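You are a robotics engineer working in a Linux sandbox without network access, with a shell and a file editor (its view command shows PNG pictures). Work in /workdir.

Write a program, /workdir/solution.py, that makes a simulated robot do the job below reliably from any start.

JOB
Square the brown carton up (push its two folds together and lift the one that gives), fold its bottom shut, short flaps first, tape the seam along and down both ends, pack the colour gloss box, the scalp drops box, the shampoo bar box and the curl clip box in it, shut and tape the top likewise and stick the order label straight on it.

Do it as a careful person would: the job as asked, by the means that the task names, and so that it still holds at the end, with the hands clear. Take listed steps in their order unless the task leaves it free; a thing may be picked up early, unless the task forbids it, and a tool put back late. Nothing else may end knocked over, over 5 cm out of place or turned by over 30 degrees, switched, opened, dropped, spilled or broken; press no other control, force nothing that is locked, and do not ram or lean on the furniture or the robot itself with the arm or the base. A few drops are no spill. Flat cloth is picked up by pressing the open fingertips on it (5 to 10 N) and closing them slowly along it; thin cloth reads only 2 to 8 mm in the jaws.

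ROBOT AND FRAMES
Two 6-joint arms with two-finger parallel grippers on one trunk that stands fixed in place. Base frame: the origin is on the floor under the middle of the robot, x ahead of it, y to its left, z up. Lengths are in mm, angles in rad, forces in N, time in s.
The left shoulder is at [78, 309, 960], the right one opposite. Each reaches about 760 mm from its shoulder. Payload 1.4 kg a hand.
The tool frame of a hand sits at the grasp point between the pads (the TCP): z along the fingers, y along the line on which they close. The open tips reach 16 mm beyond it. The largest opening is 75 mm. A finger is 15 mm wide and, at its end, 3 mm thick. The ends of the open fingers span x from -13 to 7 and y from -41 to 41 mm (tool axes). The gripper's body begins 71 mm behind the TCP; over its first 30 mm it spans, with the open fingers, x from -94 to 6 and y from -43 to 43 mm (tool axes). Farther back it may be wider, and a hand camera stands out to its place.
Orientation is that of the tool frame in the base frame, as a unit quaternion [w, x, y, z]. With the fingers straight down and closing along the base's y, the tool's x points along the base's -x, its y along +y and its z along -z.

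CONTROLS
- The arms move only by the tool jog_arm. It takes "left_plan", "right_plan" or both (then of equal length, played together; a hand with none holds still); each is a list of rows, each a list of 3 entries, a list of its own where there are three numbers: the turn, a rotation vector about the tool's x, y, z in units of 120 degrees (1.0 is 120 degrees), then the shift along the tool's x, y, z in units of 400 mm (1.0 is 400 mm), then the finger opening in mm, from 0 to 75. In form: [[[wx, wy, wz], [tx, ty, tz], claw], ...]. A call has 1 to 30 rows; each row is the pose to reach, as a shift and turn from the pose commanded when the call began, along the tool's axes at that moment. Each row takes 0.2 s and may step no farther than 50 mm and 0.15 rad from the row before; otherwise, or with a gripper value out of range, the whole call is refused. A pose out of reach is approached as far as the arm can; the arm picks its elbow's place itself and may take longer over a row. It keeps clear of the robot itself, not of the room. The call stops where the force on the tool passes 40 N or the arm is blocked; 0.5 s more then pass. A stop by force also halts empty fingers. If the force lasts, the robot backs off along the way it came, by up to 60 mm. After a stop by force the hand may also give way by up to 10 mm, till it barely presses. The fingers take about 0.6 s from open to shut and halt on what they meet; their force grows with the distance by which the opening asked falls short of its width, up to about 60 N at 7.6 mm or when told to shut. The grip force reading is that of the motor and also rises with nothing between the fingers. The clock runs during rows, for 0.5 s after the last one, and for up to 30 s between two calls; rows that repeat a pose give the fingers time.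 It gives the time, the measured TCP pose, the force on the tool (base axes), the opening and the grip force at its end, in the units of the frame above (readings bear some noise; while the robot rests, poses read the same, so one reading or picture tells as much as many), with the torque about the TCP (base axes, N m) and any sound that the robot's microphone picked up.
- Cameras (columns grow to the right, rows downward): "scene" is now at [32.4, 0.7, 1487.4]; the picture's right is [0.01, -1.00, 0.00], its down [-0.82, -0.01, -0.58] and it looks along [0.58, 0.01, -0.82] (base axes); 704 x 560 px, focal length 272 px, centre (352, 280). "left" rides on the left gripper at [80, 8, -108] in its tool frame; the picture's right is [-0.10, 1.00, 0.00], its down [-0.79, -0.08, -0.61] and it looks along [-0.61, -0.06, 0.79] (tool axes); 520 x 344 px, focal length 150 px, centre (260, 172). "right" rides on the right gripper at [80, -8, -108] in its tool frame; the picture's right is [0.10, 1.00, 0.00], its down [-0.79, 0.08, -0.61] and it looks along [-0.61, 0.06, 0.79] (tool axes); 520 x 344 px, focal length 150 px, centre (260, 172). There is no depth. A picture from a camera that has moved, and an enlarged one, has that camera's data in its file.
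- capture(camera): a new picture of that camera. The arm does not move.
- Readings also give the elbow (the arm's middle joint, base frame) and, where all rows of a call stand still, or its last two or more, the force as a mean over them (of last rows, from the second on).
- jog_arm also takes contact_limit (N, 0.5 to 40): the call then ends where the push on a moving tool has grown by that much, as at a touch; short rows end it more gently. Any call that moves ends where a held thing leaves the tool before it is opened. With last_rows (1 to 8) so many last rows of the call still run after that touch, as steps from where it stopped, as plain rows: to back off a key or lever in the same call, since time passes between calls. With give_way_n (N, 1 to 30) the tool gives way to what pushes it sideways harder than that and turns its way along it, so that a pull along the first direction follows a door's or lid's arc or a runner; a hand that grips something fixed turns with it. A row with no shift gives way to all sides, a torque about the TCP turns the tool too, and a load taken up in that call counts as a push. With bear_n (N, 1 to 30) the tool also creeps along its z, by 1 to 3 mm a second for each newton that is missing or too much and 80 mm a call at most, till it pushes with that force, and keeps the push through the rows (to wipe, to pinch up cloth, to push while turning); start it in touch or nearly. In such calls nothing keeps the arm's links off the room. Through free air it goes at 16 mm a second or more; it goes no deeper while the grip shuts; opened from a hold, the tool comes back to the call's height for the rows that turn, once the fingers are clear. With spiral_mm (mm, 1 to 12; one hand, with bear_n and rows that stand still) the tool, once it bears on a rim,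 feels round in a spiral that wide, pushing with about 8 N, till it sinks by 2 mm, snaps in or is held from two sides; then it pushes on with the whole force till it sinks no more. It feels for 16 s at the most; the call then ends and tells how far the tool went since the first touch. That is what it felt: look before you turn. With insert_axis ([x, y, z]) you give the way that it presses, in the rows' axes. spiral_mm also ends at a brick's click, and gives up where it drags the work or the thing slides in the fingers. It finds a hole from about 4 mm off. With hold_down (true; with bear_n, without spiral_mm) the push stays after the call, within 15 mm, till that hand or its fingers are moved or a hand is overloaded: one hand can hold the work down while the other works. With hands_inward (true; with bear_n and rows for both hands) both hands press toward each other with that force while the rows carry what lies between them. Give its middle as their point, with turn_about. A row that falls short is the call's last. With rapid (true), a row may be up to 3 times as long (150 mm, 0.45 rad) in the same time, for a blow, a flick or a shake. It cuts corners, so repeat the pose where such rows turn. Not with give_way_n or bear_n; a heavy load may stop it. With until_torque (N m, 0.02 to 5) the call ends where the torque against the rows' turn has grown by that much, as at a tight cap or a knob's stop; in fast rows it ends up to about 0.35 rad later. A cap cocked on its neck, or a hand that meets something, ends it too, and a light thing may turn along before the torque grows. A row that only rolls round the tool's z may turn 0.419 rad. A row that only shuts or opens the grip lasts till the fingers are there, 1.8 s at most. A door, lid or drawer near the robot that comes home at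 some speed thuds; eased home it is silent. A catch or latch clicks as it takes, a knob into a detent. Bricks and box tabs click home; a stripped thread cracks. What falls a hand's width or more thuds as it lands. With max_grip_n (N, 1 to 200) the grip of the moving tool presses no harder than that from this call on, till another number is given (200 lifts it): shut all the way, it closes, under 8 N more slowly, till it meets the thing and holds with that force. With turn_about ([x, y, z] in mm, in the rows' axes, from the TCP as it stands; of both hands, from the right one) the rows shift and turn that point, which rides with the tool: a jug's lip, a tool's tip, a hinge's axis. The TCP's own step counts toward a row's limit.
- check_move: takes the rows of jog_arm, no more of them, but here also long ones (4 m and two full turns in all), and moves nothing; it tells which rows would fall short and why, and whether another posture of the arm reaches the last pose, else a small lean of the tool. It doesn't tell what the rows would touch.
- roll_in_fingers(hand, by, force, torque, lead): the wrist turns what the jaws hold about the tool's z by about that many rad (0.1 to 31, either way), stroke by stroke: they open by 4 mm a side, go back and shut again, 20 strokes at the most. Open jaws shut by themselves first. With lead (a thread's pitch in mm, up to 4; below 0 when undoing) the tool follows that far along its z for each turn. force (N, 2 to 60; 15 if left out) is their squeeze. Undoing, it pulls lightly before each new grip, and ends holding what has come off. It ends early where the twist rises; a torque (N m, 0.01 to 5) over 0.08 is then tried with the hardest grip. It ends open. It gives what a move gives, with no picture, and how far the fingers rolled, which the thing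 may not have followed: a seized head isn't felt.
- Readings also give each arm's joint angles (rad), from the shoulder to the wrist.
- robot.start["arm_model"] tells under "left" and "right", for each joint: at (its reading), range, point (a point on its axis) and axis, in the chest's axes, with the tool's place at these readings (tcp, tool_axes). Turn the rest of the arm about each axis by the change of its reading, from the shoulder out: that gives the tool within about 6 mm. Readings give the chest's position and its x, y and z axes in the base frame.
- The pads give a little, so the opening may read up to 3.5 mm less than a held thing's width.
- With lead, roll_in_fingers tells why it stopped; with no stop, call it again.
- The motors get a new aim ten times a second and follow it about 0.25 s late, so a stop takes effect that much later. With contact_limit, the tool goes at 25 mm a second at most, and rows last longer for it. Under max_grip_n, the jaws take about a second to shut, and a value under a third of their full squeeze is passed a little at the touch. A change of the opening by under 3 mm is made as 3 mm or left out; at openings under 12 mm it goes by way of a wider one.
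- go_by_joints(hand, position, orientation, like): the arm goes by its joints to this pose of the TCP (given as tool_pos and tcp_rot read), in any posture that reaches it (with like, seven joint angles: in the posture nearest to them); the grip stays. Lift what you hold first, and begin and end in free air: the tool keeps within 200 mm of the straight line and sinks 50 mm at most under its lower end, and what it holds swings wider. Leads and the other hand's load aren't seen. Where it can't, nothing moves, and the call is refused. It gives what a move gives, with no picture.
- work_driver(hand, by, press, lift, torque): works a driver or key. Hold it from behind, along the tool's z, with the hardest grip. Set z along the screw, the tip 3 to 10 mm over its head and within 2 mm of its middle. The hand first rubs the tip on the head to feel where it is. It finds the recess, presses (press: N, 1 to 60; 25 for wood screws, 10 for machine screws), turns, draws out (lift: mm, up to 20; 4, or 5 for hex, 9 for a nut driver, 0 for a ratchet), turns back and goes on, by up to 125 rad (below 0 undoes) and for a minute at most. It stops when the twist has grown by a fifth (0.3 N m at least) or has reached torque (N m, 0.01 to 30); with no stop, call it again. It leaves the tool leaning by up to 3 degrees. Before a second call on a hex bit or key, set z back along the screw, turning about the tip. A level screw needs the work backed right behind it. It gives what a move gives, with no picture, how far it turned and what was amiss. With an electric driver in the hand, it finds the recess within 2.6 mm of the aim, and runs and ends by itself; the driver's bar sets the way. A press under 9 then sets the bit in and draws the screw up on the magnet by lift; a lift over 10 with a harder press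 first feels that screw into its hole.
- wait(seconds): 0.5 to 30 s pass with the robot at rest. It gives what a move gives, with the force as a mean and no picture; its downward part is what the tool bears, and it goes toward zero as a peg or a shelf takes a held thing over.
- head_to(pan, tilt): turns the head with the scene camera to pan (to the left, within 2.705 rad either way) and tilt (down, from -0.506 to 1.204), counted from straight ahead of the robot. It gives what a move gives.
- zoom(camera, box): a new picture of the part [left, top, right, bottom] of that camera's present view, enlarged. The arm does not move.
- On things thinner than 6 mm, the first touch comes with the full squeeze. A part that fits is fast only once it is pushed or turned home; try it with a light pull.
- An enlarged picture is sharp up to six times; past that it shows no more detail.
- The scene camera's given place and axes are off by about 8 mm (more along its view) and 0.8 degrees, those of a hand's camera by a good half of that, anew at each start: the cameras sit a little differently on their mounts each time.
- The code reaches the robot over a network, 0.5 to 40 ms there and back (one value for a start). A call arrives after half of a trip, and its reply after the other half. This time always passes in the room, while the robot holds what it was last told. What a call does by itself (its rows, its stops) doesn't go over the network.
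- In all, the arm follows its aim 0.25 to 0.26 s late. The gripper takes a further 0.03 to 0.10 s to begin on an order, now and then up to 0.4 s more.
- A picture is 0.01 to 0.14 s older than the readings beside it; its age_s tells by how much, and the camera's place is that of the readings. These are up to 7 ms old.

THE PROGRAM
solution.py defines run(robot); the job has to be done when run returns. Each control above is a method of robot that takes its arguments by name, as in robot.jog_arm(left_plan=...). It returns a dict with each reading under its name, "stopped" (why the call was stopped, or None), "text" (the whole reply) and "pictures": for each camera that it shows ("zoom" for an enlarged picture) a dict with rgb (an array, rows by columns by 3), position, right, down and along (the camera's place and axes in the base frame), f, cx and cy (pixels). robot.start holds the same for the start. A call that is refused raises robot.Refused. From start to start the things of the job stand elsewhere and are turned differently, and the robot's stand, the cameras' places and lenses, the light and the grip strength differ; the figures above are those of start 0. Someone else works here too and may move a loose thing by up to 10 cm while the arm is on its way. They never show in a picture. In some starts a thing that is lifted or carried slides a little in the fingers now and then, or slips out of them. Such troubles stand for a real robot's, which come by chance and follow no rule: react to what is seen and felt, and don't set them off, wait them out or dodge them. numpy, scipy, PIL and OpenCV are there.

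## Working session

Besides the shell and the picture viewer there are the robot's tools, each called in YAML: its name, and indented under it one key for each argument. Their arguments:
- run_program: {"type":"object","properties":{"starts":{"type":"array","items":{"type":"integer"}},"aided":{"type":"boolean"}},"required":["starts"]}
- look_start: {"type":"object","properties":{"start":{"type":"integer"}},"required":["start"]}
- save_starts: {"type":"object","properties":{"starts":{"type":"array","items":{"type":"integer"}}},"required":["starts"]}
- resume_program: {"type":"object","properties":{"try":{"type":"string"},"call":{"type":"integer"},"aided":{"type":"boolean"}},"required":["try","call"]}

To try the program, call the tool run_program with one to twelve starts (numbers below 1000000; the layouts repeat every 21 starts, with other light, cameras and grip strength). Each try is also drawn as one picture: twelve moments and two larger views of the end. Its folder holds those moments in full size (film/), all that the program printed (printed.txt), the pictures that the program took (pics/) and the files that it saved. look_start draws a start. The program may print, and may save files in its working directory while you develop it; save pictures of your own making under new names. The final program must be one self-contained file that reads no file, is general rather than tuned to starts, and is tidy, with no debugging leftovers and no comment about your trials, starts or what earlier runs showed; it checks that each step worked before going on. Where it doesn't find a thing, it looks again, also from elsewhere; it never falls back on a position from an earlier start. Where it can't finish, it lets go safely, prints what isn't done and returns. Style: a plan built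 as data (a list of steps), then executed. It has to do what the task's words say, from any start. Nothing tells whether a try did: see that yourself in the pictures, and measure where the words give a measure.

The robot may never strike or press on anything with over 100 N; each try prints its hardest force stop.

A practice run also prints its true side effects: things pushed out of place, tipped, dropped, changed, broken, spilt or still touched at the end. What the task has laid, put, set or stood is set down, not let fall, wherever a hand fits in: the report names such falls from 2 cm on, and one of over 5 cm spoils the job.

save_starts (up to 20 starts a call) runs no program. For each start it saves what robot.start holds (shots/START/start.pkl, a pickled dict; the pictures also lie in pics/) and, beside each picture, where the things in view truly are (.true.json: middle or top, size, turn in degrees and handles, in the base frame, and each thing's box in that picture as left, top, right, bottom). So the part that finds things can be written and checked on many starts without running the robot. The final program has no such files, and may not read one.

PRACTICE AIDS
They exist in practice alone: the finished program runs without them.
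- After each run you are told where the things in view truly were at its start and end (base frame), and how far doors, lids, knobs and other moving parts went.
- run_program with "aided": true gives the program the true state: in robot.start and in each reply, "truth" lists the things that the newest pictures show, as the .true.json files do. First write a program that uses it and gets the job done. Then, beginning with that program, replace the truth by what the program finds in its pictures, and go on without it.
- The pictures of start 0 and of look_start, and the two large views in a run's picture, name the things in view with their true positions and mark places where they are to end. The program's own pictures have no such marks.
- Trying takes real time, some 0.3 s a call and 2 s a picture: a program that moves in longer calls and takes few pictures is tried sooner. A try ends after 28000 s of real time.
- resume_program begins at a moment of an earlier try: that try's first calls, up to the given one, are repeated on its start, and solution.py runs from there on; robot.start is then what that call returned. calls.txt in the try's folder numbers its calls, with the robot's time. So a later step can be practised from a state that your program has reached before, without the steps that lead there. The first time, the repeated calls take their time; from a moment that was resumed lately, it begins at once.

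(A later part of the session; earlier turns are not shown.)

```bash
cd /workdir && ls && wc -l src/* && cat dev/mk.sh dev/all.sh dev/lg.sh dev/x21.py && cat dev/harness.py
```

```text
__pycache__
dev
old
pics
runs
shots
solution.py
src
start0
v
   191 src/10_geometry.py
   474 src/20_arms.py
    94 src/30_things.py
   208 src/40_eyes.py
   241 src/45_fit.py
   234 src/60_job.py
    71 src/62_survey.py
   259 src/64_carry.py
   277 src/70_carton.py
   188 src/72_flaps.py
   119 src/74_tape.py
    33 src/76_pack.py
   141 src/78_label.py
    79 src/80_plan.py
  2609 total
#!/bin/bash
# mk.sh experiment.py [run step] : solution.py = src/* + harness + experiment (+ the state after that step of that run)
cd /workdir
cat src/[1-8]*.py dev/harness.py $1 > solution.py
if [ -n "$2" ]; then d=$(ls -d runs/$2*); read n s < $d/state_$3.txt; echo "STATE='$s'" >> solution.py; echo "resume $(basename $d) call $n: $(grep "^$n " $d/calls.txt)"; fi
python3 -m py_compile solution.py; date
#!/bin/bash
# all.sh last from K... : dry runs, two at a time
cp /workdir/solution.py /tmp/sol_fake.py; export OMP_NUM_THREADS=1; last=$1; from=$2; shift 2; [ $from = - ] && from=
printf '%s\n' "$@" | xargs -P2 -I{} sh -c "echo {} \$(python3 /workdir/dev/fake.py {} $last $from 2>&1 | tail -1) \$(grep -c '^carry' /tmp/fake/{}/out.txt) carries \$(grep -c '!!\|no route' /tmp/fake/{}/out.txt) warn \$(grep '^==' /tmp/fake/{}/out.txt | tail -1) \$(grep 'Failed:\|Error' /tmp/fake/{}/out.txt | tail -1)"
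#!/bin/bash
# lg.sh run [n lines] [grep -v pattern]
d=$(ls -d /workdir/runs/$1 2>/dev/null || ls -d /workdir/runs/$1* | head -1); cut -c1-${W:-170} $d/out.txt | sed 's/  */ /g; s/np.float64//g' | grep -v "~~~\|File \|^cwd\|\^^^\|${3:-zzzz}" | tail -${2:-40}
STEPS=[('survey',survey),('room',make_room),('square',square_up),('stand',stand_up),('short',fold_short,BOTTOM),('long',fold_long,BOTTOM),
 ('tape1',tape,BOTTOM),('tape2',tape,BOTTOM),('upright',turn_upright)]+[(n.split()[0],pack,n) for n in BOXES]+[('tshort',fold_short,TOP),('tlong',fold_long,TOP),('tape3',tape,TOP),('tape4',tape,TOP),('lay',lay_label),('press',press_label),('gunback',return_gun)]
RETRY=True

# ================================================================ development harness
import pickle, base64, time, traceback, json
np.set_printoptions(precision=1, suppress=True, linewidth=200)


def log(*a):
    with open('out.txt', 'a') as f: print(*a, file=f)


class Proxy:
    def __init__(self, robot, n=0):
        self.r, self.n, self.start, self.Refused = robot, n, robot.start, robot.Refused
        self.truth = robot.start.get('truth'); self.read = {k: list(map(float, np.atleast_1d(v))) for k, v in robot.start.items() if k.startswith(('left_', 'right_'))}
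    def __getattr__(self, name):
        f = getattr(self.r, name)
        def call(**k):
            self.n += 1
            out = f(**k)
            if 'left_tool_pos' in out: self.read = {k: list(map(float, np.atleast_1d(v))) for k, v in out.items() if k.startswith(('left_', 'right_'))}
            if name in ('capture', 'zoom'):
                self.truth = out.get('truth')
                with open('truth.jsonl', 'a') as g: g.write(json.dumps(dict(n=self.n, call=name, args=k, read=self.read, truth=self.truth)) + '\n')
            if out.get('stopped'): log('  STOP', self.n, out['stopped'])
            for line in out.get('text', '').split('\n'):
                if name != 'check_move' and any(w in line for w in ('leant', 'would meet', 'thud', 'click', 'crack', 'sound')): log('  TEXT', self.n, line[:200])
            return out
        return call
    def __reduce__(self): return (dict, ())


_move = Body.move
def move(self, left=None, right=None, tag='', **k):
    for h, ws in (('left', left), ('right', right)):
        if ws is not None:
            last = self.arms[h].goal; m = 9
            for w in ws if isinstance(ws, list) else [ws]:
                last = w.after(last); m = min(m, self.arms[h].margin(last))
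            if m < 0.04: log('  !! reach', tag, h, round(m, 2))
    ok = _move(self, left, right, **k)
    if tag:
        for h, ws in (('left', left), ('right', right)):
            a = self.arms[h]
            if ws is not None: log(f"  {tag} #{self.robot.n} t={self.last['t']} {h[0]} tip={a.tip} e={a.p - a.goal.p} re={np.degrees(rotvec(a.R @ a.goal.R.T))} w={a.width}")
    for h, ws in (('left', left), ('right', right)):
        a = self.arms[h]
        if ws is not None and not a.goal.force.any() and a.miss()[0] > (4.5 if k.get('exact') else 22):
            log(f"  ?? {tag} #{self.robot.n} {h[0]} e={a.p - a.goal.p} p={a.p} q={a.q.round(2).tolist()} dq={np.degrees(a.solve(a.goal) - a.q)} cmd={np.degrees(a.command - a.reading)} apart={apart(*[b.spheres(b.q, b.goal.grip) for b in self.arms.values()]):.0f} trunk={gaps(a.spheres(a.q, a.goal.grip), TRUNK).min():.0f}")
    return ok
Body.move = move


_nodes = Router.nodes
def nodes(self):
    out = _nodes(self)
    if out is None: log('  no route', self.arm.hand, [(int(g.argmin()), round(float(g.min()))) for _, g in self.ends], len(self.retreats(self.start)), len(self.retreats(self.end)), self.start.round(2).tolist(), self.end.round(2).tolist())
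    return out
Router.nodes = nodes


def project(pic, X):
    d = np.asarray(X, float) - pic["position"]
    z = d @ pic["along"]
    return np.stack([pic["cx"] + pic["f"] * (d @ pic["right"]) / z, pic["cy"] + pic["f"] * (d @ pic["down"]) / z], -1)


def peek(job, X, size, cam='scene'):
    """zoom picture round X"""
    robot = job.body.robot
    if cam != 'scene' or getattr(job, '_scene', None) is None:
        base = robot.capture(camera=cam)['pictures'][cam]
        base = dict(base, shape=base['rgb'].shape, rgb=None)
        if cam == 'scene': job._scene = base
    else: base = job._scene
    u, v = project(base, X); H, W = base['shape'][:2]
    w = min(W, size * base['f'] / ((np.array(X) - base['position']) @ base['along'])); h = w * H / W
    u = np.clip(u, w / 2, W - w / 2); v = np.clip(v, h / 2, H - h / 2)
    return robot.zoom(camera=cam, box=[int(u - w / 2), int(v - h / 2), int(u + w / 2), int(v + h / 2)])['pictures']['zoom']


def true_carton(truth, prior):
    T = {t['name'].replace('brown carton', '').strip(): t for t in truth if t['name'].startswith('brown carton')}
    c = replace(prior, flaps=dict(prior.flaps))
    for w in ('right', 'left', 'back'):
        if w + ' wall' in T: c.angle = T[w + ' wall']['now'] if w != 'back' else 180 - T['back wall']['now']
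    for (w, e) in c.flaps:
        k = f"{w} {'top' if e > 0 else 'bottom'} flap"
        if k in T: c.flaps[w, e] = T[k]['now']
    def at(x): return replace(c, centre=c.centre + x[:3], axes=Rotation.from_rotvec(x[3:] / 100).as_matrix() @ c.axes)
    def res(x):
        m = at(x); r = [x * 0.01]
        for w in WALLS:
            k = '' if w == 'front' else w + ' wall'
            if k in T: r.append(m.wall(w).centre - T[k]['centre'])
            for e in (-1, 1):
                k = f"{w} {'top' if e > 0 else 'bottom'} flap"
                if k in T: r.append(m.hinge(w, e)[0] - T[k]['pivot'])
        return np.concatenate(r)
    s = optimize.least_squares(res, np.zeros(6))
    return at(s.x), float(np.abs(s.fun).max()), T


def brief(c):
    return f"{c.centre} psi={c.yaw:.1f} ang={c.angle:.1f} " + ' '.join(f"{w[0]}{'bt'[e > 0]}={a:.0f}" for (w, e), a in c.flaps.items() if abs(a) > 2)


def see(job, tag='', size=620, snap=True):
    if snap: peek(job, job.carton.centre, size)
    if not job.body.robot.truth: return
    c, err, T = true_carton(job.body.robot.truth, job.carton)
    up = c.axes[:, np.argmax(np.abs(c.axes[2]))]; up = up * np.sign(up[2])
    log(f"  TRUE {tag} #{job.body.robot.n} {c.centre} psi={c.yaw:.1f} ang={c.angle:.1f} " + ' '.join(f"{k[0]}{k.split()[1][0]}={t['now']:.0f}" for k, t in T.items() if 'flap' in k and abs(t['now']) > 2) + f" up={(up[:2]*57.3)} n={len(T)}")


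_fit_carton = fit_carton
SCORES = []
def fit_carton(job, *a, **k):
    c, score = _fit_carton(job, *a, **k); SCORES.append(round(score, 2))
    return c, score


_measure = measure
def measure(job, *a, **k):
    was = job.carton; SCORES.clear()
    try: c = _measure(job, *a, **k)
    except Failed: log('  unseen', SCORES); see(job, snap=False); raise
    log(f"  seen #{job.body.robot.n} {brief(c)} s={SCORES} moved={c.centre[:2] - was.centre[:2]} {wrap(c.yaw - was.yaw):.1f}")
    see(job, snap=False)
    return c


def seat_truth(job, seat):
    t = truth_of(job, job.held.name)
    if t: log('      true', t, 'est', job.body.arms[job.held.hand].tool.bears(seat).centre, 'was', job.body.arms[job.held.hand].tool.bears(job.held.seat).centre)


def truth_of(job, name):
    t = [t for t in job.body.robot.truth or [] if t['name'] == {GUN: 'red tape gun'}.get(name, name)]
    return t and (t[0]['centre'], t[0]['yaw'], t[0]['tilt'])


def recorded(name):
    f = globals()[name]
    def g(job, *a, **k):
        if isinstance(job.body.robot.r, object) and hasattr(job.body.robot.r, 'zoom'):
            last = job.body.last; job.body.last = {k: v for k, v in last.items() if k not in ('pictures', 'truth', 'arm_model', 'text')}
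            with open('cases.txt', 'a') as out: out.write(base64.b64encode(pickle.dumps((name, job.body.robot.n, freeze((job, a, k))))).decode() + '\n')
            job.body.last = last
        return f(job, *a, **k)
    globals()[name] = g


for _name in ('measure', 'find', 'seen_from', 'reseat'): recorded(_name)


def run(robot):
    g = globals()
    first = 0
    log('cwd', __import__('os').getcwd(), sorted(robot.start)[:30])
    if g.get('STATE'):
        first, n, job = pickle.loads(base64.b64decode(STATE))
        job = thaw(job); job.body.robot = Proxy(robot, n)
    else:
        job = Job(Proxy(robot))
    names = [s[0] for s in STEPS]
    if isinstance(first, str): first = names.index(first) + 1
    for name, step, *args in STEPS[first:]:
        t0 = time.process_time()
        try:
            if not g.get('RETRY'): step(job, *args)
            elif not attempt(job, Step(name, step, tuple(args))): print('failed in', name); return
        except Exception:
            log(traceback.format_exc()[-700:]); print('failed in', name); return
        log(f"== {name} done #{job.body.robot.n} t={job.body.last['t']} cpu={time.process_time() - t0:.1f}")
        job.body.last = {k: v for k, v in job.body.last.items() if k not in ('pictures', 'truth', 'arm_model')}
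        with open(f'state_{name}.txt', 'w') as f:
            f.write(f"{job.body.robot.n} " + base64.b64encode(pickle.dumps((name, job.body.robot.n, freeze(job)))).decode())


def freeze(o):
    if isinstance(o, Proxy): return None
    if isinstance(o, Eyes): return ('__obj__', 'Eyes', freeze(dict(mounts=o.mounts, whole={k: replace(p, rgb=p.rgb.shape, hidden=None) for k, p in o.whole.items()})))
    if isinstance(o, np.ndarray): return ('__array__', o.tolist(), o.shape, str(o.dtype))
    if isinstance(o, dict): return {k: freeze(v) for k, v in o.items()}
    if isinstance(o, list): return [freeze(v) for v in o]
    if isinstance(o, tuple): return tuple(freeze(v) for v in o)
    if isinstance(o, np.generic): return o.item()
    if isinstance(o, type({}.keys())): return list(o)
    if type(o).__name__ in globals() and hasattr(o, '__dict__'): return ('__obj__', type(o).__name__, freeze(vars(o)))
    return o


def thaw(o):
    if isinstance(o, tuple) and o and isinstance(o[0], str) and o[0] == '__array__': return np.array(o[1], o[3]).reshape(o[2])
    if isinstance(o, tuple) and o and isinstance(o[0], str) and o[0] == '__obj__':
        x = object.__new__(globals()[o[1]]); x.__dict__.update(thaw(o[2]))
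        if isinstance(x, Picture): x.rgb = np.zeros(x.rgb, np.uint8)
        if isinstance(x, Job) and hasattr(x, 'eyes'): x.eyes.body = x.body
        if isinstance(x, Body): x.left, x.right = x.arms['left'], x.arms['right']
        return x
    if isinstance(o, dict): return {k: thaw(v) for k, v in o.items()}
    if isinstance(o, list): return [thaw(v) for v in o]
    if isinstance(o, tuple): return tuple(thaw(v) for v in o)
    return o
```

```bash
cd /workdir && cat src/10_geometry.py src/20_arms.py
```

```text
"""Makes up a flat carton, packs four boxes in it, tapes it shut and labels it.

Lengths are in mm, forces in N, and angles in degrees except those of the joints.
"""
from contextlib import suppress
from dataclasses import dataclass, field, replace
from functools import cached_property, lru_cache
from itertools import combinations, product

import cv2
import numpy as np
from scipy import ndimage, optimize, sparse
from scipy.spatial.transform import Rotation

# ---------------------------------------------------------------- geometry

EX, EY, EZ = np.eye(3)
ZERO = np.zeros(3)


class Failed(Exception):
    """A step did not come out as it should."""


class Crowded(Failed):
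    """An arm has no room for its move."""


def vec(*values):
    return np.array(values, float)


def grid(*ranges):
    return [vec(*values) for values in product(*(np.arange(*limits) for limits in ranges))]


def norm(v):
    return float(np.linalg.norm(v))


def unit(v):
    return np.asarray(v, float) / norm(v)


def sin(degrees):
    return np.sin(np.radians(degrees))


def cos(degrees):
    return np.cos(np.radians(degrees))


def heading(degrees):
    return vec(cos(degrees), sin(degrees), 0)


def azimuth(v):
    return float(np.degrees(np.arctan2(v[1], v[0])))


def wrap(degrees, period=360):
    return (degrees + period / 2) % period - period / 2


def level(v):
    return vec(v[0], v[1], 0)


def rot(axis, degrees):
    return Rotation.from_rotvec(unit(axis) * np.radians(degrees)).as_matrix()


def rotvec(R):
    return Rotation.from_matrix(R).as_rotvec()


def turned(v):
    return Rotation.from_rotvec(v).as_matrix()


def frame(z, x=None, y=None):
    """Axes with the given z, and x or y as near to the given one as can be."""
    z = unit(z)
    if x is None:
        x = np.cross(y, z)
    x = unit(x - z * (z @ x))
    return np.column_stack([x, np.cross(z, x), z])


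@dataclass
class Solid:
    """A box in space: its middle, its axes as columns, and its size along them."""
    centre: np.ndarray
    axes: np.ndarray
    size: np.ndarray

    def at(self, x, y, z):
        return self.centre + self.axes @ vec(x, y, z)

    @property
    def yaw(self):
        return azimuth(self.axes[:, 0])

    def bears(self, part):
        """A solid given in this one's axes, as it is in space."""
        return replace(part, centre=self.at(*part.centre), axes=self.axes @ part.axes)

    def local(self, other):
        """A solid as it is in this one's axes."""
        return replace(other, centre=(other.centre - self.centre) @ self.axes, axes=self.axes.T @ other.axes)

    def moved(self, shift, twist=0.0):
        return replace(self, centre=self.centre + shift, axes=rot(EZ, twist) @ self.axes)

    def corners(self):
        return self.centre + np.array(list(product((-0.5, 0.5), repeat=3))) * self.size @ self.axes.T

    def edges(self, eye=None):
        """The two ends of each edge, in its own axes."""
        corners = np.array(list(product((-0.5, 0.5), repeat=3))) * self.size
        return np.array([(corners[i], corners[i | bit]) for bit in (4, 2, 1) for i in range(8) if not i & bit])

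    def slabs(self):
        """The normals of its pairs of faces, and their distances from the middle."""
        return self.axes.T, self.size / 2

    def outline(self):
        """Points along the edges, as spheres of no size."""
        points = np.concatenate([np.linspace(a, b, int(norm(b - a) / 20) + 2) for a, b in Solid.edges(self)])
        return np.column_stack([self.centre + points @ self.axes.T, np.zeros(len(points))])

    def hides(self, eye, points):
        normals, halves = self.slabs()
        start, run = normals @ (eye - self.centre), (points - eye) @ normals.T + 1e-9
        crossings = np.sort([(side * np.maximum(halves - 0.3, 0) - start) / run for side in (-1, 1)], axis=0)
        return crossings[0].max(1).clip(0) < crossings[1].min(1).clip(None, 1)


class Drum(Solid):
    """A cylinder along its z."""

    def edges(self, eye=EX):
        """Its rims, and its two flanks as they show from the eye."""
        local, (radius, _, half) = (eye - self.centre) @ self.axes, self.size / 2
        spread = np.degrees(np.arccos(min(radius / max(norm(local[:2]), 1), 1)))
        flanks = [[radius * heading(azimuth(local) + side * spread) + z * EZ for z in (-half, half)] for side in (-1, 1)]
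        return np.array(flanks + [[radius * heading(a + b) + z * EZ for b in (-6, 6)] for a in range(0, 360, 12) for z in (-half, half)])

    def slabs(self):
        normals = np.array([EZ] + [heading(a) for a in range(0, 180, 20)])
        return normals @ self.axes.T, np.r_[self.size[2], np.full(9, 0.98 * self.size[0])] / 2


def place_of(thing):
    return vec(*thing.centre[:2], thing.yaw)


def standing(x, y, floor, yaw, size):
    return Solid(vec(x, y, floor + size[2] / 2), rot(EZ, yaw), vec(*size))


def gaps(spheres, solids):
    """Distance of each sphere (x, y, z, radius) from the nearest of the solids."""
    centres, axes, sizes = (np.array([getattr(s, k) for s in solids]) for k in ("centre", "axes", "size"))
    d = np.abs((spheres[None, :, :3] - centres[:, None]) @ axes) - sizes[:, None] / 2
    return (np.linalg.norm(np.maximum(d, 0), axis=2) + np.minimum(d.max(2), 0)).min(0) - spheres[:, 3]


def clearance(solids, others):
    return float(gaps(np.vstack([solid.outline() for solid in solids]), others).min())


def best_of(options, checks, enough=np.inf):
    """The best of some (cost, option) pairs, and its ease: the least that its checks give, 1 at most. An option is worth its ease less its cost.

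    The checks are drawn one by one, and no more of them once the option cannot win; the first option that is easy enough ends the search.
    """
    best, easy, worth = None, -np.inf, -np.inf
    for cost, option in sorted(options, key=lambda pair: pair[0]):
        if 1 - cost <= worth or easy >= enough:
            break
        ease = 1.0
        for value in checks(option):
            ease = min(ease, value)
            if ease - cost <= worth:
                break
        else:
            best, easy, worth = option, ease, ease - cost
    return best, easy


# ---------------------------------------------------------------- the arms

SIDE = {"left": 1, "right": -1}
OTHER = {"left": "right", "right": "left"}
DOWN = np.diag([-1.0, 1.0, -1.0])
LOW = vec(-2.583, -1.536, 0.30, -1.536, 0.035, -2.059)
HIGH = vec(3.019, 2.059, 3.054, 1.536, 3.107, 2.059)
STIFFNESS = vec(80, 80, 80, 10, 10, 10)
FRICTION = np.radians([0.42, 1.3, 1.3, 1.4, 1.0, 0.7])
SAG = np.radians([0.04, 0.06, 0.06, 0.5, 0.9, 0.9])
UPPER_ARM, FOREARM, FOREARM_RISE = 264.0, np.hypot(245, 60), np.arctan2(60, 245)
STRETCH = 515.0
TIP = 16.0
OPEN = 75.0


def shoulder_of(hand):
    return vec(60, 300 * SIDE[hand], 960)


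def inverse(hand, p, R):
    """Joint angles for a tool pose, or for the nearest one to which the arm stretches."""
    s = SIDE[hand]
    z = R[:, 2]
    w = p - 166.3 * z - 44 * R[:, 0] - shoulder_of(hand)
    yaw = np.arctan2(w[1], w[0])
    out, across = vec(np.cos(yaw), np.sin(yaw), 0), vec(-np.sin(yaw), np.cos(yaw), 0)
    pitch = np.arctan2(-z[2], z @ out)
    r, h = np.hypot(w[0], w[1]) - 20 - 74 * np.cos(pitch), w[2] + 74 * np.sin(pitch)
    r, h = vec(r, h) * min(1, STRETCH / np.hypot(r, h))
    span = np.hypot(r, h)
    shoulder = np.arctan2(r, h) - np.arccos(np.clip((UPPER_ARM**2 + span**2 - FOREARM**2) / (2 * UPPER_ARM * span), -1, 1))
    fore = FOREARM_RISE - np.arctan2(h - UPPER_ARM * np.cos(shoulder), r - UPPER_ARM * np.sin(shoulder))
    elbow = fore - shoulder + np.pi / 2
    x0 = -np.sin(pitch) * out - np.cos(pitch) * EZ
    roll = np.arctan2(-R[:, 1] @ x0, R[:, 0] @ x0)
    return vec(-s * yaw, shoulder, elbow, pitch - fore, np.pi / 2 + s * np.arcsin(np.clip(z @ across, -1, 1)), -s * roll)


def turn_about(axis, angle):
    R, i, j = np.eye(3), (axis + 1) % 3, (axis + 2) % 3
    R[i, i] = R[j, j] = np.cos(angle)
    R[j, i] = np.sin(angle)
    R[i, j] = -R[j, i]
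    return R


def chain(hand, q):
    """Tool position and axes, and a point on and the direction of each joint's axis."""
    s = SIDE[hand]
    R0 = turn_about(2, -s * q[0])
    R1 = R0 @ turn_about(1, q[1])
    R2 = R1 @ turn_about(1, q[2] - np.pi / 2)
    R3 = R2 @ turn_about(1, q[3])
    R4 = R3 @ turn_about(2, s * (q[4] - np.pi / 2))
    R5 = R4 @ turn_about(0, -s * q[5])
    base = shoulder_of(hand)
    shoulder = base + 20 * R0[:, 0]
    elbow = shoulder + UPPER_ARM * R1[:, 2]
    wrist = elbow + R2 @ vec(245, 0, 60)
    hub = wrist + 74 * R3[:, 0]
    tcp = hub + R5 @ vec(166.3, 0, -44)
    axes = np.array([-s * EZ, R0[:, 1], R0[:, 1], R0[:, 1], s * R3[:, 2], -s * R4[:, 0]])
    return tcp, np.column_stack([-R5[:, 2], R5[:, 1], R5[:, 0]]), np.array([base, shoulder, elbow, wrist, hub, hub]), axes


def jacobian(hand, q):
    tcp, _, points, axes = chain(hand, q)
    return np.vstack([np.cross(axes, tcp - points).T / 1000, axes.T])


def droop(hand, q):
    """How far the gears, behind the readings, give way to the arm's own weight."""
    tcp, R, points, axes = chain(hand, q)
    centres = [*(points[1:4] + points[2:5]) / 2, tcp + R @ vec(-40, 0, -110)]
    torque = np.zeros(6)
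    for centre, weight, joints in zip(centres, (12.8, 9.8, 4.4, 7.4), (2, 3, 4, 6)):
        torque[:joints] += (axes * np.cross((centre - points) / 1000, -weight * EZ)).sum(1)[:joints]
    return SAG * torque


@dataclass
class Way:
    """A waypoint: TCP position, tool axes, opening, and the force and torque to exert there. None keeps the last."""
    p: np.ndarray = None
    R: np.ndarray = None
    grip: float = None
    force: np.ndarray = None
    torque: np.ndarray = None

    def after(self, last):
        return replace(last, **{k: v for k, v in vars(self).items() if v is not None})

    def toward(self, other, f):
        R = self.R @ Rotation.from_rotvec(rotvec(self.R.T @ other.R) * f).as_matrix()
        return Way(self.p + f * (other.p - self.p), R, other.grip,
                   self.force + f * (other.force - self.force), self.torque + f * (other.torque - self.torque))

    def moved(self, shift, force=None):
        return replace(self, p=self.p + shift, force=self.force if force is None else force)

    @property
    def tip(self):
        return self.p + TIP * self.R[:, 2]


def tip_at(point, R, grip=0.0, force=ZERO):
    return Way(point - TIP * R[:, 2], R, grip, force, np.cross(TIP * R[:, 2], force) / 1000)


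def touching(point, way, R, push=0.0):
    """The shut fingertips' foremost corner on a face, pushing this way into it; a push under 0 is a gap of so many mm."""
    corner = vec(-2.5, 0, 0) + vec(6.5, 3, 0) * np.clip(5 * way @ R, -1, 1)
    return tip_at(point - R @ corner - max(-push, 0) * way, R, force=max(push, 0) * way)


@dataclass
class Load:
    """What a hand holds, in tool axes: its weight, its centre of mass and spheres that wrap it."""
    weight: float = 0.0
    centre: np.ndarray = field(default_factory=lambda: ZERO)
    spheres: np.ndarray = field(default_factory=lambda: np.empty((0, 4)))


@lru_cache(maxsize=None)
def hand_spheres(hand, grip):
    """Spheres that wrap the fingers (from the tips on), the gripper and its camera, in tool axes."""
    finger = [(-3, 2, 11, 6), (-3, 3, 0, 8), (-5, 5, -15, 10), (-6, 7, -34, 12), (-24, 7, -38, 11), (-8, 11, -56, 15), (-34, 11, -58, 15), (-60, 9, -63, 12)]
    fingers = [(x, s * (grip / 2 + y), z, r) for x, y, z, r in finger for s in (1, -1)]
    body = [(x, y, -88, 22) for x in (-76, -44, -12) for y in (-26, 0, 26)]
    motor = [(-44, 0, -125, 36), (-44, 0, -166, 40)]
    camera = [(80, 8 * SIDE[hand], -108, 20), (52, 4 * SIDE[hand], -112, 14), (22, 0, -112, 16)]
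    return np.array(fingers + body + motor + camera, float)


class Arm:
    """One arm's true state, and what its soft joints must be told to get where they should be.

    Apart from what they sag, its true joint angles lie by zero off their readings, and the whole arm by shift off its drawing.
    """

    def __init__(self, hand, reading):
        self.hand, self.zero, self.shift = hand, np.zeros(6), ZERO
        self.sense = np.zeros(6, int)
        self.load = Load()
        self.goal = Way(None, DOWN, OPEN, ZERO, ZERO)
        self.read(reading)
        self.command = self.reading.copy()
        self.relax()

    def relax(self):
        """Aim at where the tool is, with no push, and forget what was learnt about friction."""
        self.goal = Way(self.p, self.R, self.goal.grip, ZERO, ZERO)
        self.band = np.array([-FRICTION, FRICTION])

    def read(self, reading):
        self.reading = np.delete(reading[self.hand + "_joint angles"], 2)
        self.width = reading[self.hand + "_width"]
        q = self.reading + self.zero
        self.q = q + droop(self.hand, q) - SAG * self.effort(self.goal, q)
        self.p, self.R = self.pose(self.q)

    def pose(self, q):
        p, R = chain(self.hand, q)[:2]
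        return p + self.shift, R

    def solve(self, way):
        return inverse(self.hand, way.p - self.shift, way.R)

    def within(self, q, room):
        return np.clip(q, LOW + self.zero + room, HIGH + self.zero - room)

    def margin(self, way):
        """How far the joint nearest to a limit is from it at this waypoint; 50 mm short of full stretch count as a radian."""
        q = self.solve(way)
        span = (UPPER_ARM + FOREARM) * np.cos((q[2] - FOREARM_RISE) / 2)
        return float(min((q - self.zero - LOW).min(), (HIGH + self.zero - q).min(), (STRETCH - 0.5 - span) / 50))

    @property
    def tip(self):
        return self.p + TIP * self.R[:, 2]

    @property
    def tool(self):
        return Solid(self.p, self.R, ZERO)

    def spheres(self, q, grip, loaded=True):
        tcp, R, (_, shoulder, elbow, wrist, hub, _), axes = chain(self.hand, q)
        local = np.vstack([hand_spheres(self.hand, round(grip)), (self.load if loaded else Load()).spheres])
        motor = [(*(wrist + f * (hub - wrist) + 65 * SIDE[self.hand] * axes[4]), 45) for f in (1.15, 0.55)]
        forearm = [(*(wrist + f * (elbow - wrist)), r) for f, r in ((0, 54), (0.25, 46), (0.5, 48), (0.75, 58), (1, 58))]
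        upper_arm = [(*(elbow + f * (shoulder - elbow)), 55) for f in (0.25, 0.5)]
        return np.vstack([np.column_stack([tcp + local[:, :3] @ R.T, local[:, 3]]), motor, forearm, upper_arm]) + np.r_[self.shift, 0]

    def spheres_at(self, way):
        return self.spheres(self.solve(way), way.grip)

    def effort(self, way, q):
        """The joints' torques that bear the load and exert the force wanted."""
        up = self.load.weight * EZ
        return jacobian(self.hand, q).T @ np.r_[way.force + up, way.torque + np.cross(way.R @ self.load.centre / 1000, up)]

    def lead(self, way, q):
        """By how much a command must differ from the true joint angles, were there no friction."""
        return self.effort(way, q) * (1 / STIFFNESS + SAG) - droop(self.hand, q) - self.zero

    def commands(self, ways):
        """Joint commands that lead the waypoints by what friction and force take."""
        at, out = self.q.copy(), []
        for way in ways:
            q = self.solve(way)
            moves = np.abs(q - at) > 0.0015
            self.sense = np.where(moves, np.sign(q - at), self.sense).astype(int)
            at = np.where(moves, q, at)
            friction = np.where(self.sense > 0, self.band[1], np.where(self.sense < 0, self.band[0], 0))
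            out.append(np.clip(at + friction + self.lead(way, q), LOW + 0.015, HIGH - 0.015))
        return out

    def learn(self, before):
        """After a move through free air: take the lag of each joint that slid as its friction."""
        lag = self.command - self.q - self.lead(self.goal, self.q)
        short = (self.solve(self.goal) - self.q) * self.sense > 0
        for j, sense in enumerate(self.sense):
            if sense and (short[j] or abs(self.q[j] - before[j]) > 0.003):
                self.band[int(sense > 0), j] = sense * np.clip(sense * lag[j], 0, 2.2 * FRICTION[j])

    def miss(self):
        return norm(self.p - self.goal.p), np.degrees(norm(rotvec(self.R.T @ self.goal.R)))


def apart(a, b):
    """The gap between two sets of spheres."""
    return float((np.linalg.norm(a[:, None, :3] - b[None, :, :3], axis=2) - a[:, None, 3] - b[None, :, 3]).min())


class Router:
    """Finds a way through free air for one arm, in joint space."""
    STRIDE = 0.06

    def __init__(self, arm, goal, solids, other=None):
        self.arm, self.solids, self.other = arm, solids, other
        self.clear = 28.0
        self.grips = {arm.goal.grip, goal.grip}
        self.start, self.end = arm.solve(arm.goal), arm.solve(goal)
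        self.ends = [(s[:, :3], self.gaps(s)) for s in map(self.spheres, (self.start, self.end))]

    def spheres(self, q):
        return np.vstack([self.arm.spheres(q, grip) for grip in self.grips])

    def gaps(self, spheres):
        gap = gaps(spheres, self.solids)
        if self.other is not None:
            between = np.linalg.norm(spheres[:, None, :3] - self.other[None, :, :3], axis=2) - self.other[None, :, 3]
            gap = np.minimum(gap, between.min(1) - spheres[:, 3] - 15)
        return gap

    def free(self, q):
        """Clear of everything; near either end of the way, by as little as the end itself is."""
        spheres = self.spheres(q)
        need = np.min([gap - 4 + 0.15 * np.linalg.norm(spheres[:, :3] - at, axis=1) for at, gap in self.ends], 0)
        return bool((self.gaps(spheres) >= np.minimum(need, self.clear)).all())

    def line(self, a, b):
        n = int(np.abs(b - a).max() / self.STRIDE) + 1
        return [a + (b - a) * k / n for k in range(1, n + 1)]

    def open(self, *nodes):
        return all(self.free(q) for a, b in zip(nodes, nodes[1:]) for q in self.line(a, b))

    def retreats(self, q):
        """Postures that lie a clear stretch up or back from this one."""
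        p, R = self.arm.pose(q)
        shifts = [d * r for r in (50, 110, 180) for d in (EZ, -R[:, 2], unit(EZ - R[:, 2]))]
        postures = (self.arm.within(self.arm.solve(Way(p + shift, R)), 0.1) for shift in shifts)
        return [q] + [r for r in postures if self.open(q, r)]

    def nodes(self):
        if self.open(self.start, self.end):
            return [self.start, self.end]
        firsts, lasts = self.retreats(self.start), self.retreats(self.end)

        def length(vias):
            return np.abs(np.diff([self.start, *vias, self.end], axis=0)).max(1).sum()

        for vias in sorted(product(firsts, lasts), key=length)[:40]:
            if self.open(*vias):
                return [self.start, *vias, self.end]
        rng = np.random.default_rng(0)
        for spread in np.linspace(0.2, 1.0, 250):
            a, b = firsts[rng.integers(len(firsts))], lasts[rng.integers(len(lasts))]
            via = self.arm.within(a + rng.random() * (b - a) + spread * rng.normal(size=6) * vec(0.7, 0.6, 0.6, 0.8, 0.6, 0.4), 0.1)
            if self.free(via) and self.open(a, via, b):
                return [self.start, a, via, b, self.end]
        return None

    def path(self):
        nodes = self.nodes()
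        if nodes is None:
            self.clear = 10.0
            nodes = self.nodes()
        return nodes and [q for a, b in zip(nodes, nodes[1:]) if norm(b - a) > 1e-6 for q in self.line(a, b)] + [self.end]


class Body:
    """Moves the two arms."""

    def __init__(self, robot):
        self.robot = robot
        self.last = robot.start
        self.arms = {hand: Arm(hand, self.last) for hand in SIDE}
        self.left, self.right = self.arms["left"], self.arms["right"]

    def take(self, reply):
        self.last = reply
        for arm in self.arms.values():
            arm.read(reply)
        return reply

    def spheres(self):
        return np.vstack([arm.spheres(arm.q, arm.width, loaded=False) for arm in self.arms.values()])

    def wait(self, seconds):
        self.take(self.robot.wait(seconds=seconds))

    def play(self, rows, **options):
        """Send joint commands with openings, cut up to suit the limits of a row and of a call."""
        def told(h, q):
            return chain(h, q)[:2]

        poses = {h: [told(h, self.arms[h].command) + (None, self.arms[h].command)] for h in rows}
        for row in zip(*rows.values()):
            parts = 1
            for h, (q, _) in zip(rows, row):
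                (p, R), (p0, R0) = told(h, q), poses[h][-1][:2]
                parts = max(parts, int(norm(p - p0) / 46) + 1, int(norm(rotvec(R0.T @ R)) / 0.14) + 1)
            for h, (q, grip) in zip(rows, row):
                poses[h] += [told(h, part) + (grip, part) for part in np.linspace(poses[h][-1][3], q, parts + 1)[1:]]
        done, total = 0, len(poses[next(iter(rows))]) - 1
        while done < total:
            end = done + 1
            while end < min(done + 30, total) and all(np.trace(ps[done][1].T @ ps[end + 1][1]) > -0.5 for ps in poses.values()):
                end += 1
            plans = {}
            for h, ps in poses.items():
                p0, R0 = ps[done][:2]
                plans[h + "_plan"] = [[(rotvec(R0.T @ R) / np.radians(120)).tolist(), (R0.T @ (p - p0) / 400).tolist(), float(grip)]
                                      for p, R, grip, _ in ps[done + 1:end + 1]]
            reply = self.take(self.robot.jog_arm(**plans, **options))
            cut_short = reply["stopped"] or "out of reach" in reply["text"]
            for h, ps in poses.items():
                self.arms[h].command = self.arms[h].reading.copy() if cut_short else ps[end][3]
            if cut_short:
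                raise Failed("a hand has run into something or lost its hold") if reply["stopped"] else Crowded("the arms are in each other's way")
            done = end

    def move(self, left=None, right=None, step=35, turn=7, hold=0, exact=0, **options):
        """Straight from waypoint to waypoint, by at most step and turn a row; with exact, set right at the end so many times."""
        paths = {}
        for h, ways in (("left", left), ("right", right)):
            if ways is not None:
                paths[h] = [self.arms[h].goal]
                for way in ways if isinstance(ways, list) else [ways]:
                    paths[h].append(way.after(paths[h][-1]))
        fine = {h: [] for h in paths}
        for i in range(1, max(map(len, paths.values()))):
            legs = {h: (path[min(i - 1, len(path) - 1)], path[min(i, len(path) - 1)]) for h, path in paths.items()}
            n = max(int(max(norm(b.p - a.p) / step, np.degrees(norm(rotvec(a.R.T @ b.R))) / turn, norm(b.force - a.force) / 3) - 1e-6) + 1
                    for a, b in legs.values())
            for h, (a, b) in legs.items():
                fine[h] += [a.toward(b, k / n) for k in range(1, n + 1)]
        for _ in range(exact + 1):
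            before, rows = {h: self.arms[h].q.copy() for h in fine}, {}
            for h, ways in fine.items():
                ways = ways + ways[-1:] * max(hold, 2 if exact else 0)
                rows[h] = list(zip(self.arms[h].commands(ways), (way.grip for way in ways)))
                self.arms[h].goal = ways[-1]
            self.play(rows, **options)
            for h in fine:
                if exact and self.arms[h].miss()[0] < 20 and self.arms[h].margin(self.arms[h].goal) > 0.02:
                    self.arms[h].learn(before[h])
            if all(off < 1.5 and turned < 0.7 for off, turned in (self.arms[h].miss() for h in fine)):
                break
            fine = {h: ways[-1:] for h, ways in fine.items()}

    def back_off(self, hand, solids):
        """Up and back from the work, whichever way keeps the hand clearest of it and of the other arm."""
        arm, other = self.arms[hand], self.arms[OTHER[hand]]
        beside = other.spheres_at(other.goal)

        def room(shift):
            ways = [arm.goal.moved(f * shift) for f in (0.15, 0.3, 0.5, 0.75, 1)]
            return sum(np.minimum(gaps(arm.spheres_at(way), solids), 10).sum() + min(apart(arm.spheres_at(way), beside), 45)
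                       + 200 * min(arm.margin(way) - 0.05, 0) for way in ways) + shift[2] / 10

        if gaps(arm.spheres_at(arm.goal), solids).min() < 20 or apart(arm.spheres_at(arm.goal), beside) < 40:
            ways = [way for way in map(unit, grid((-2, 3, 1), (-2, 3, 1), (1, 4, 2))) if way @ arm.R[:, 2] < 0]
            self.move(**{hand: arm.goal.moved(max((70 * way for way in ways), key=room))}, step=12)

    def follow(self, paths, goals, exact):
        """Along paths in joint space, all ending together."""
        n = max(len(path) for path in paths.values()) * 2 // 3 + 1
        ways = {}
        for h, path in paths.items():
            ways[h] = [Way(*self.arms[h].pose(path[int(np.ceil(len(path) * k / n)) - 1]), goals[h].grip if 3 * k > n else None, ZERO, ZERO)
                       for k in range(1, n)] + [goals[h]]
        self.move(**ways, step=46, turn=8)
        for h in paths:
            self.remind(h)
        if any(self.arms[h].miss()[0] > 30 for h in paths):
            raise Failed("an arm was held up on its way")
        if exact:
            self.move(**{h: Way() for h in paths}, exact=exact)

    def remind(self, hand):
        """Give the arm its command as a whole, since rows only tell it how far to go on."""
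        q = self.arms[hand].command
        p, R = chain(hand, q)[:2]
        with suppress(self.robot.Refused):
            self.take(self.robot.go_by_joints(hand=hand, position=p.tolist(), like=np.insert(q, 2, 0).tolist(),
                                              orientation=np.roll(Rotation.from_matrix(R).as_quat(), 1).tolist()))

    def halt(self, hand):
        """Stay where the hand is, and stop pushing."""
        arm = self.arms[hand]
        arm.command = arm.reading.copy()
        self.remind(hand)
        arm.relax()

    def routes(self, solids, goals):
        """The legs that take the hands to their goals, each a path for one hand or, where they stay well apart, for both."""
        if len(goals) == 2:
            paths = {h: Router(self.arms[h], goals[h], solids).path() for h in goals}
            if all(paths.values()) and all(apart(*(self.arms[h].spheres(path[int(f * (len(path) - 1))], goals[h].grip) for h, path in paths.items())) > 70
                                           for f in np.linspace(0, 1, 25)):
                return [paths]
        for order in (list(goals), list(goals)[::-1])[:len(goals)]:
            there, legs = {h: arm.spheres_at(arm.goal) for h, arm in self.arms.items()}, []
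            for h in order:
                legs.append({h: Router(self.arms[h], goals[h], solids, there[OTHER[h]]).path()})
                there[h] = self.arms[h].spheres_at(goals[h])
            if all(path for leg in legs for path in leg.values()):
                return legs
        raise Crowded("no free way for the arm")

    def travel(self, solids, exact=0, **goals):
        """Through free air, round the solids and round each other; hands that are hemmed in back off first."""
        goals = {h: way.after(replace(self.arms[h].goal, force=ZERO, torque=ZERO)) for h, way in goals.items()}
        for last_try in (False, False, True):
            try:
                for paths in self.routes(solids, goals):
                    self.follow(paths, goals, exact)
                return
            except Crowded:
                if last_try:
                    raise
            for hand in goals:
                self.halt(hand)
            for hand in goals:
                with suppress(Crowded):
                    self.back_off(hand, solids)

    def eases(self, hand, stations, snug=False):
        """How comfortably the arm takes these waypoints, each among its solids: 1 with room to spare, 0 at a limit or in touch.

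        The fingertips may touch, and the rest of the fingers needs less room than the hand; in a snug place, hardly any.
        """
        arm = self.arms[hand]
        for way, _ in stations:
            yield arm.margin(way) / 0.3
        for way, solids in stations:
            gap = gaps(arm.spheres(arm.solve(way), way.grip, loaded=False), solids)
            yield min(gap[6:16].min() / 12 + 0.8 * snug, gap[16:].min() / 25)
```

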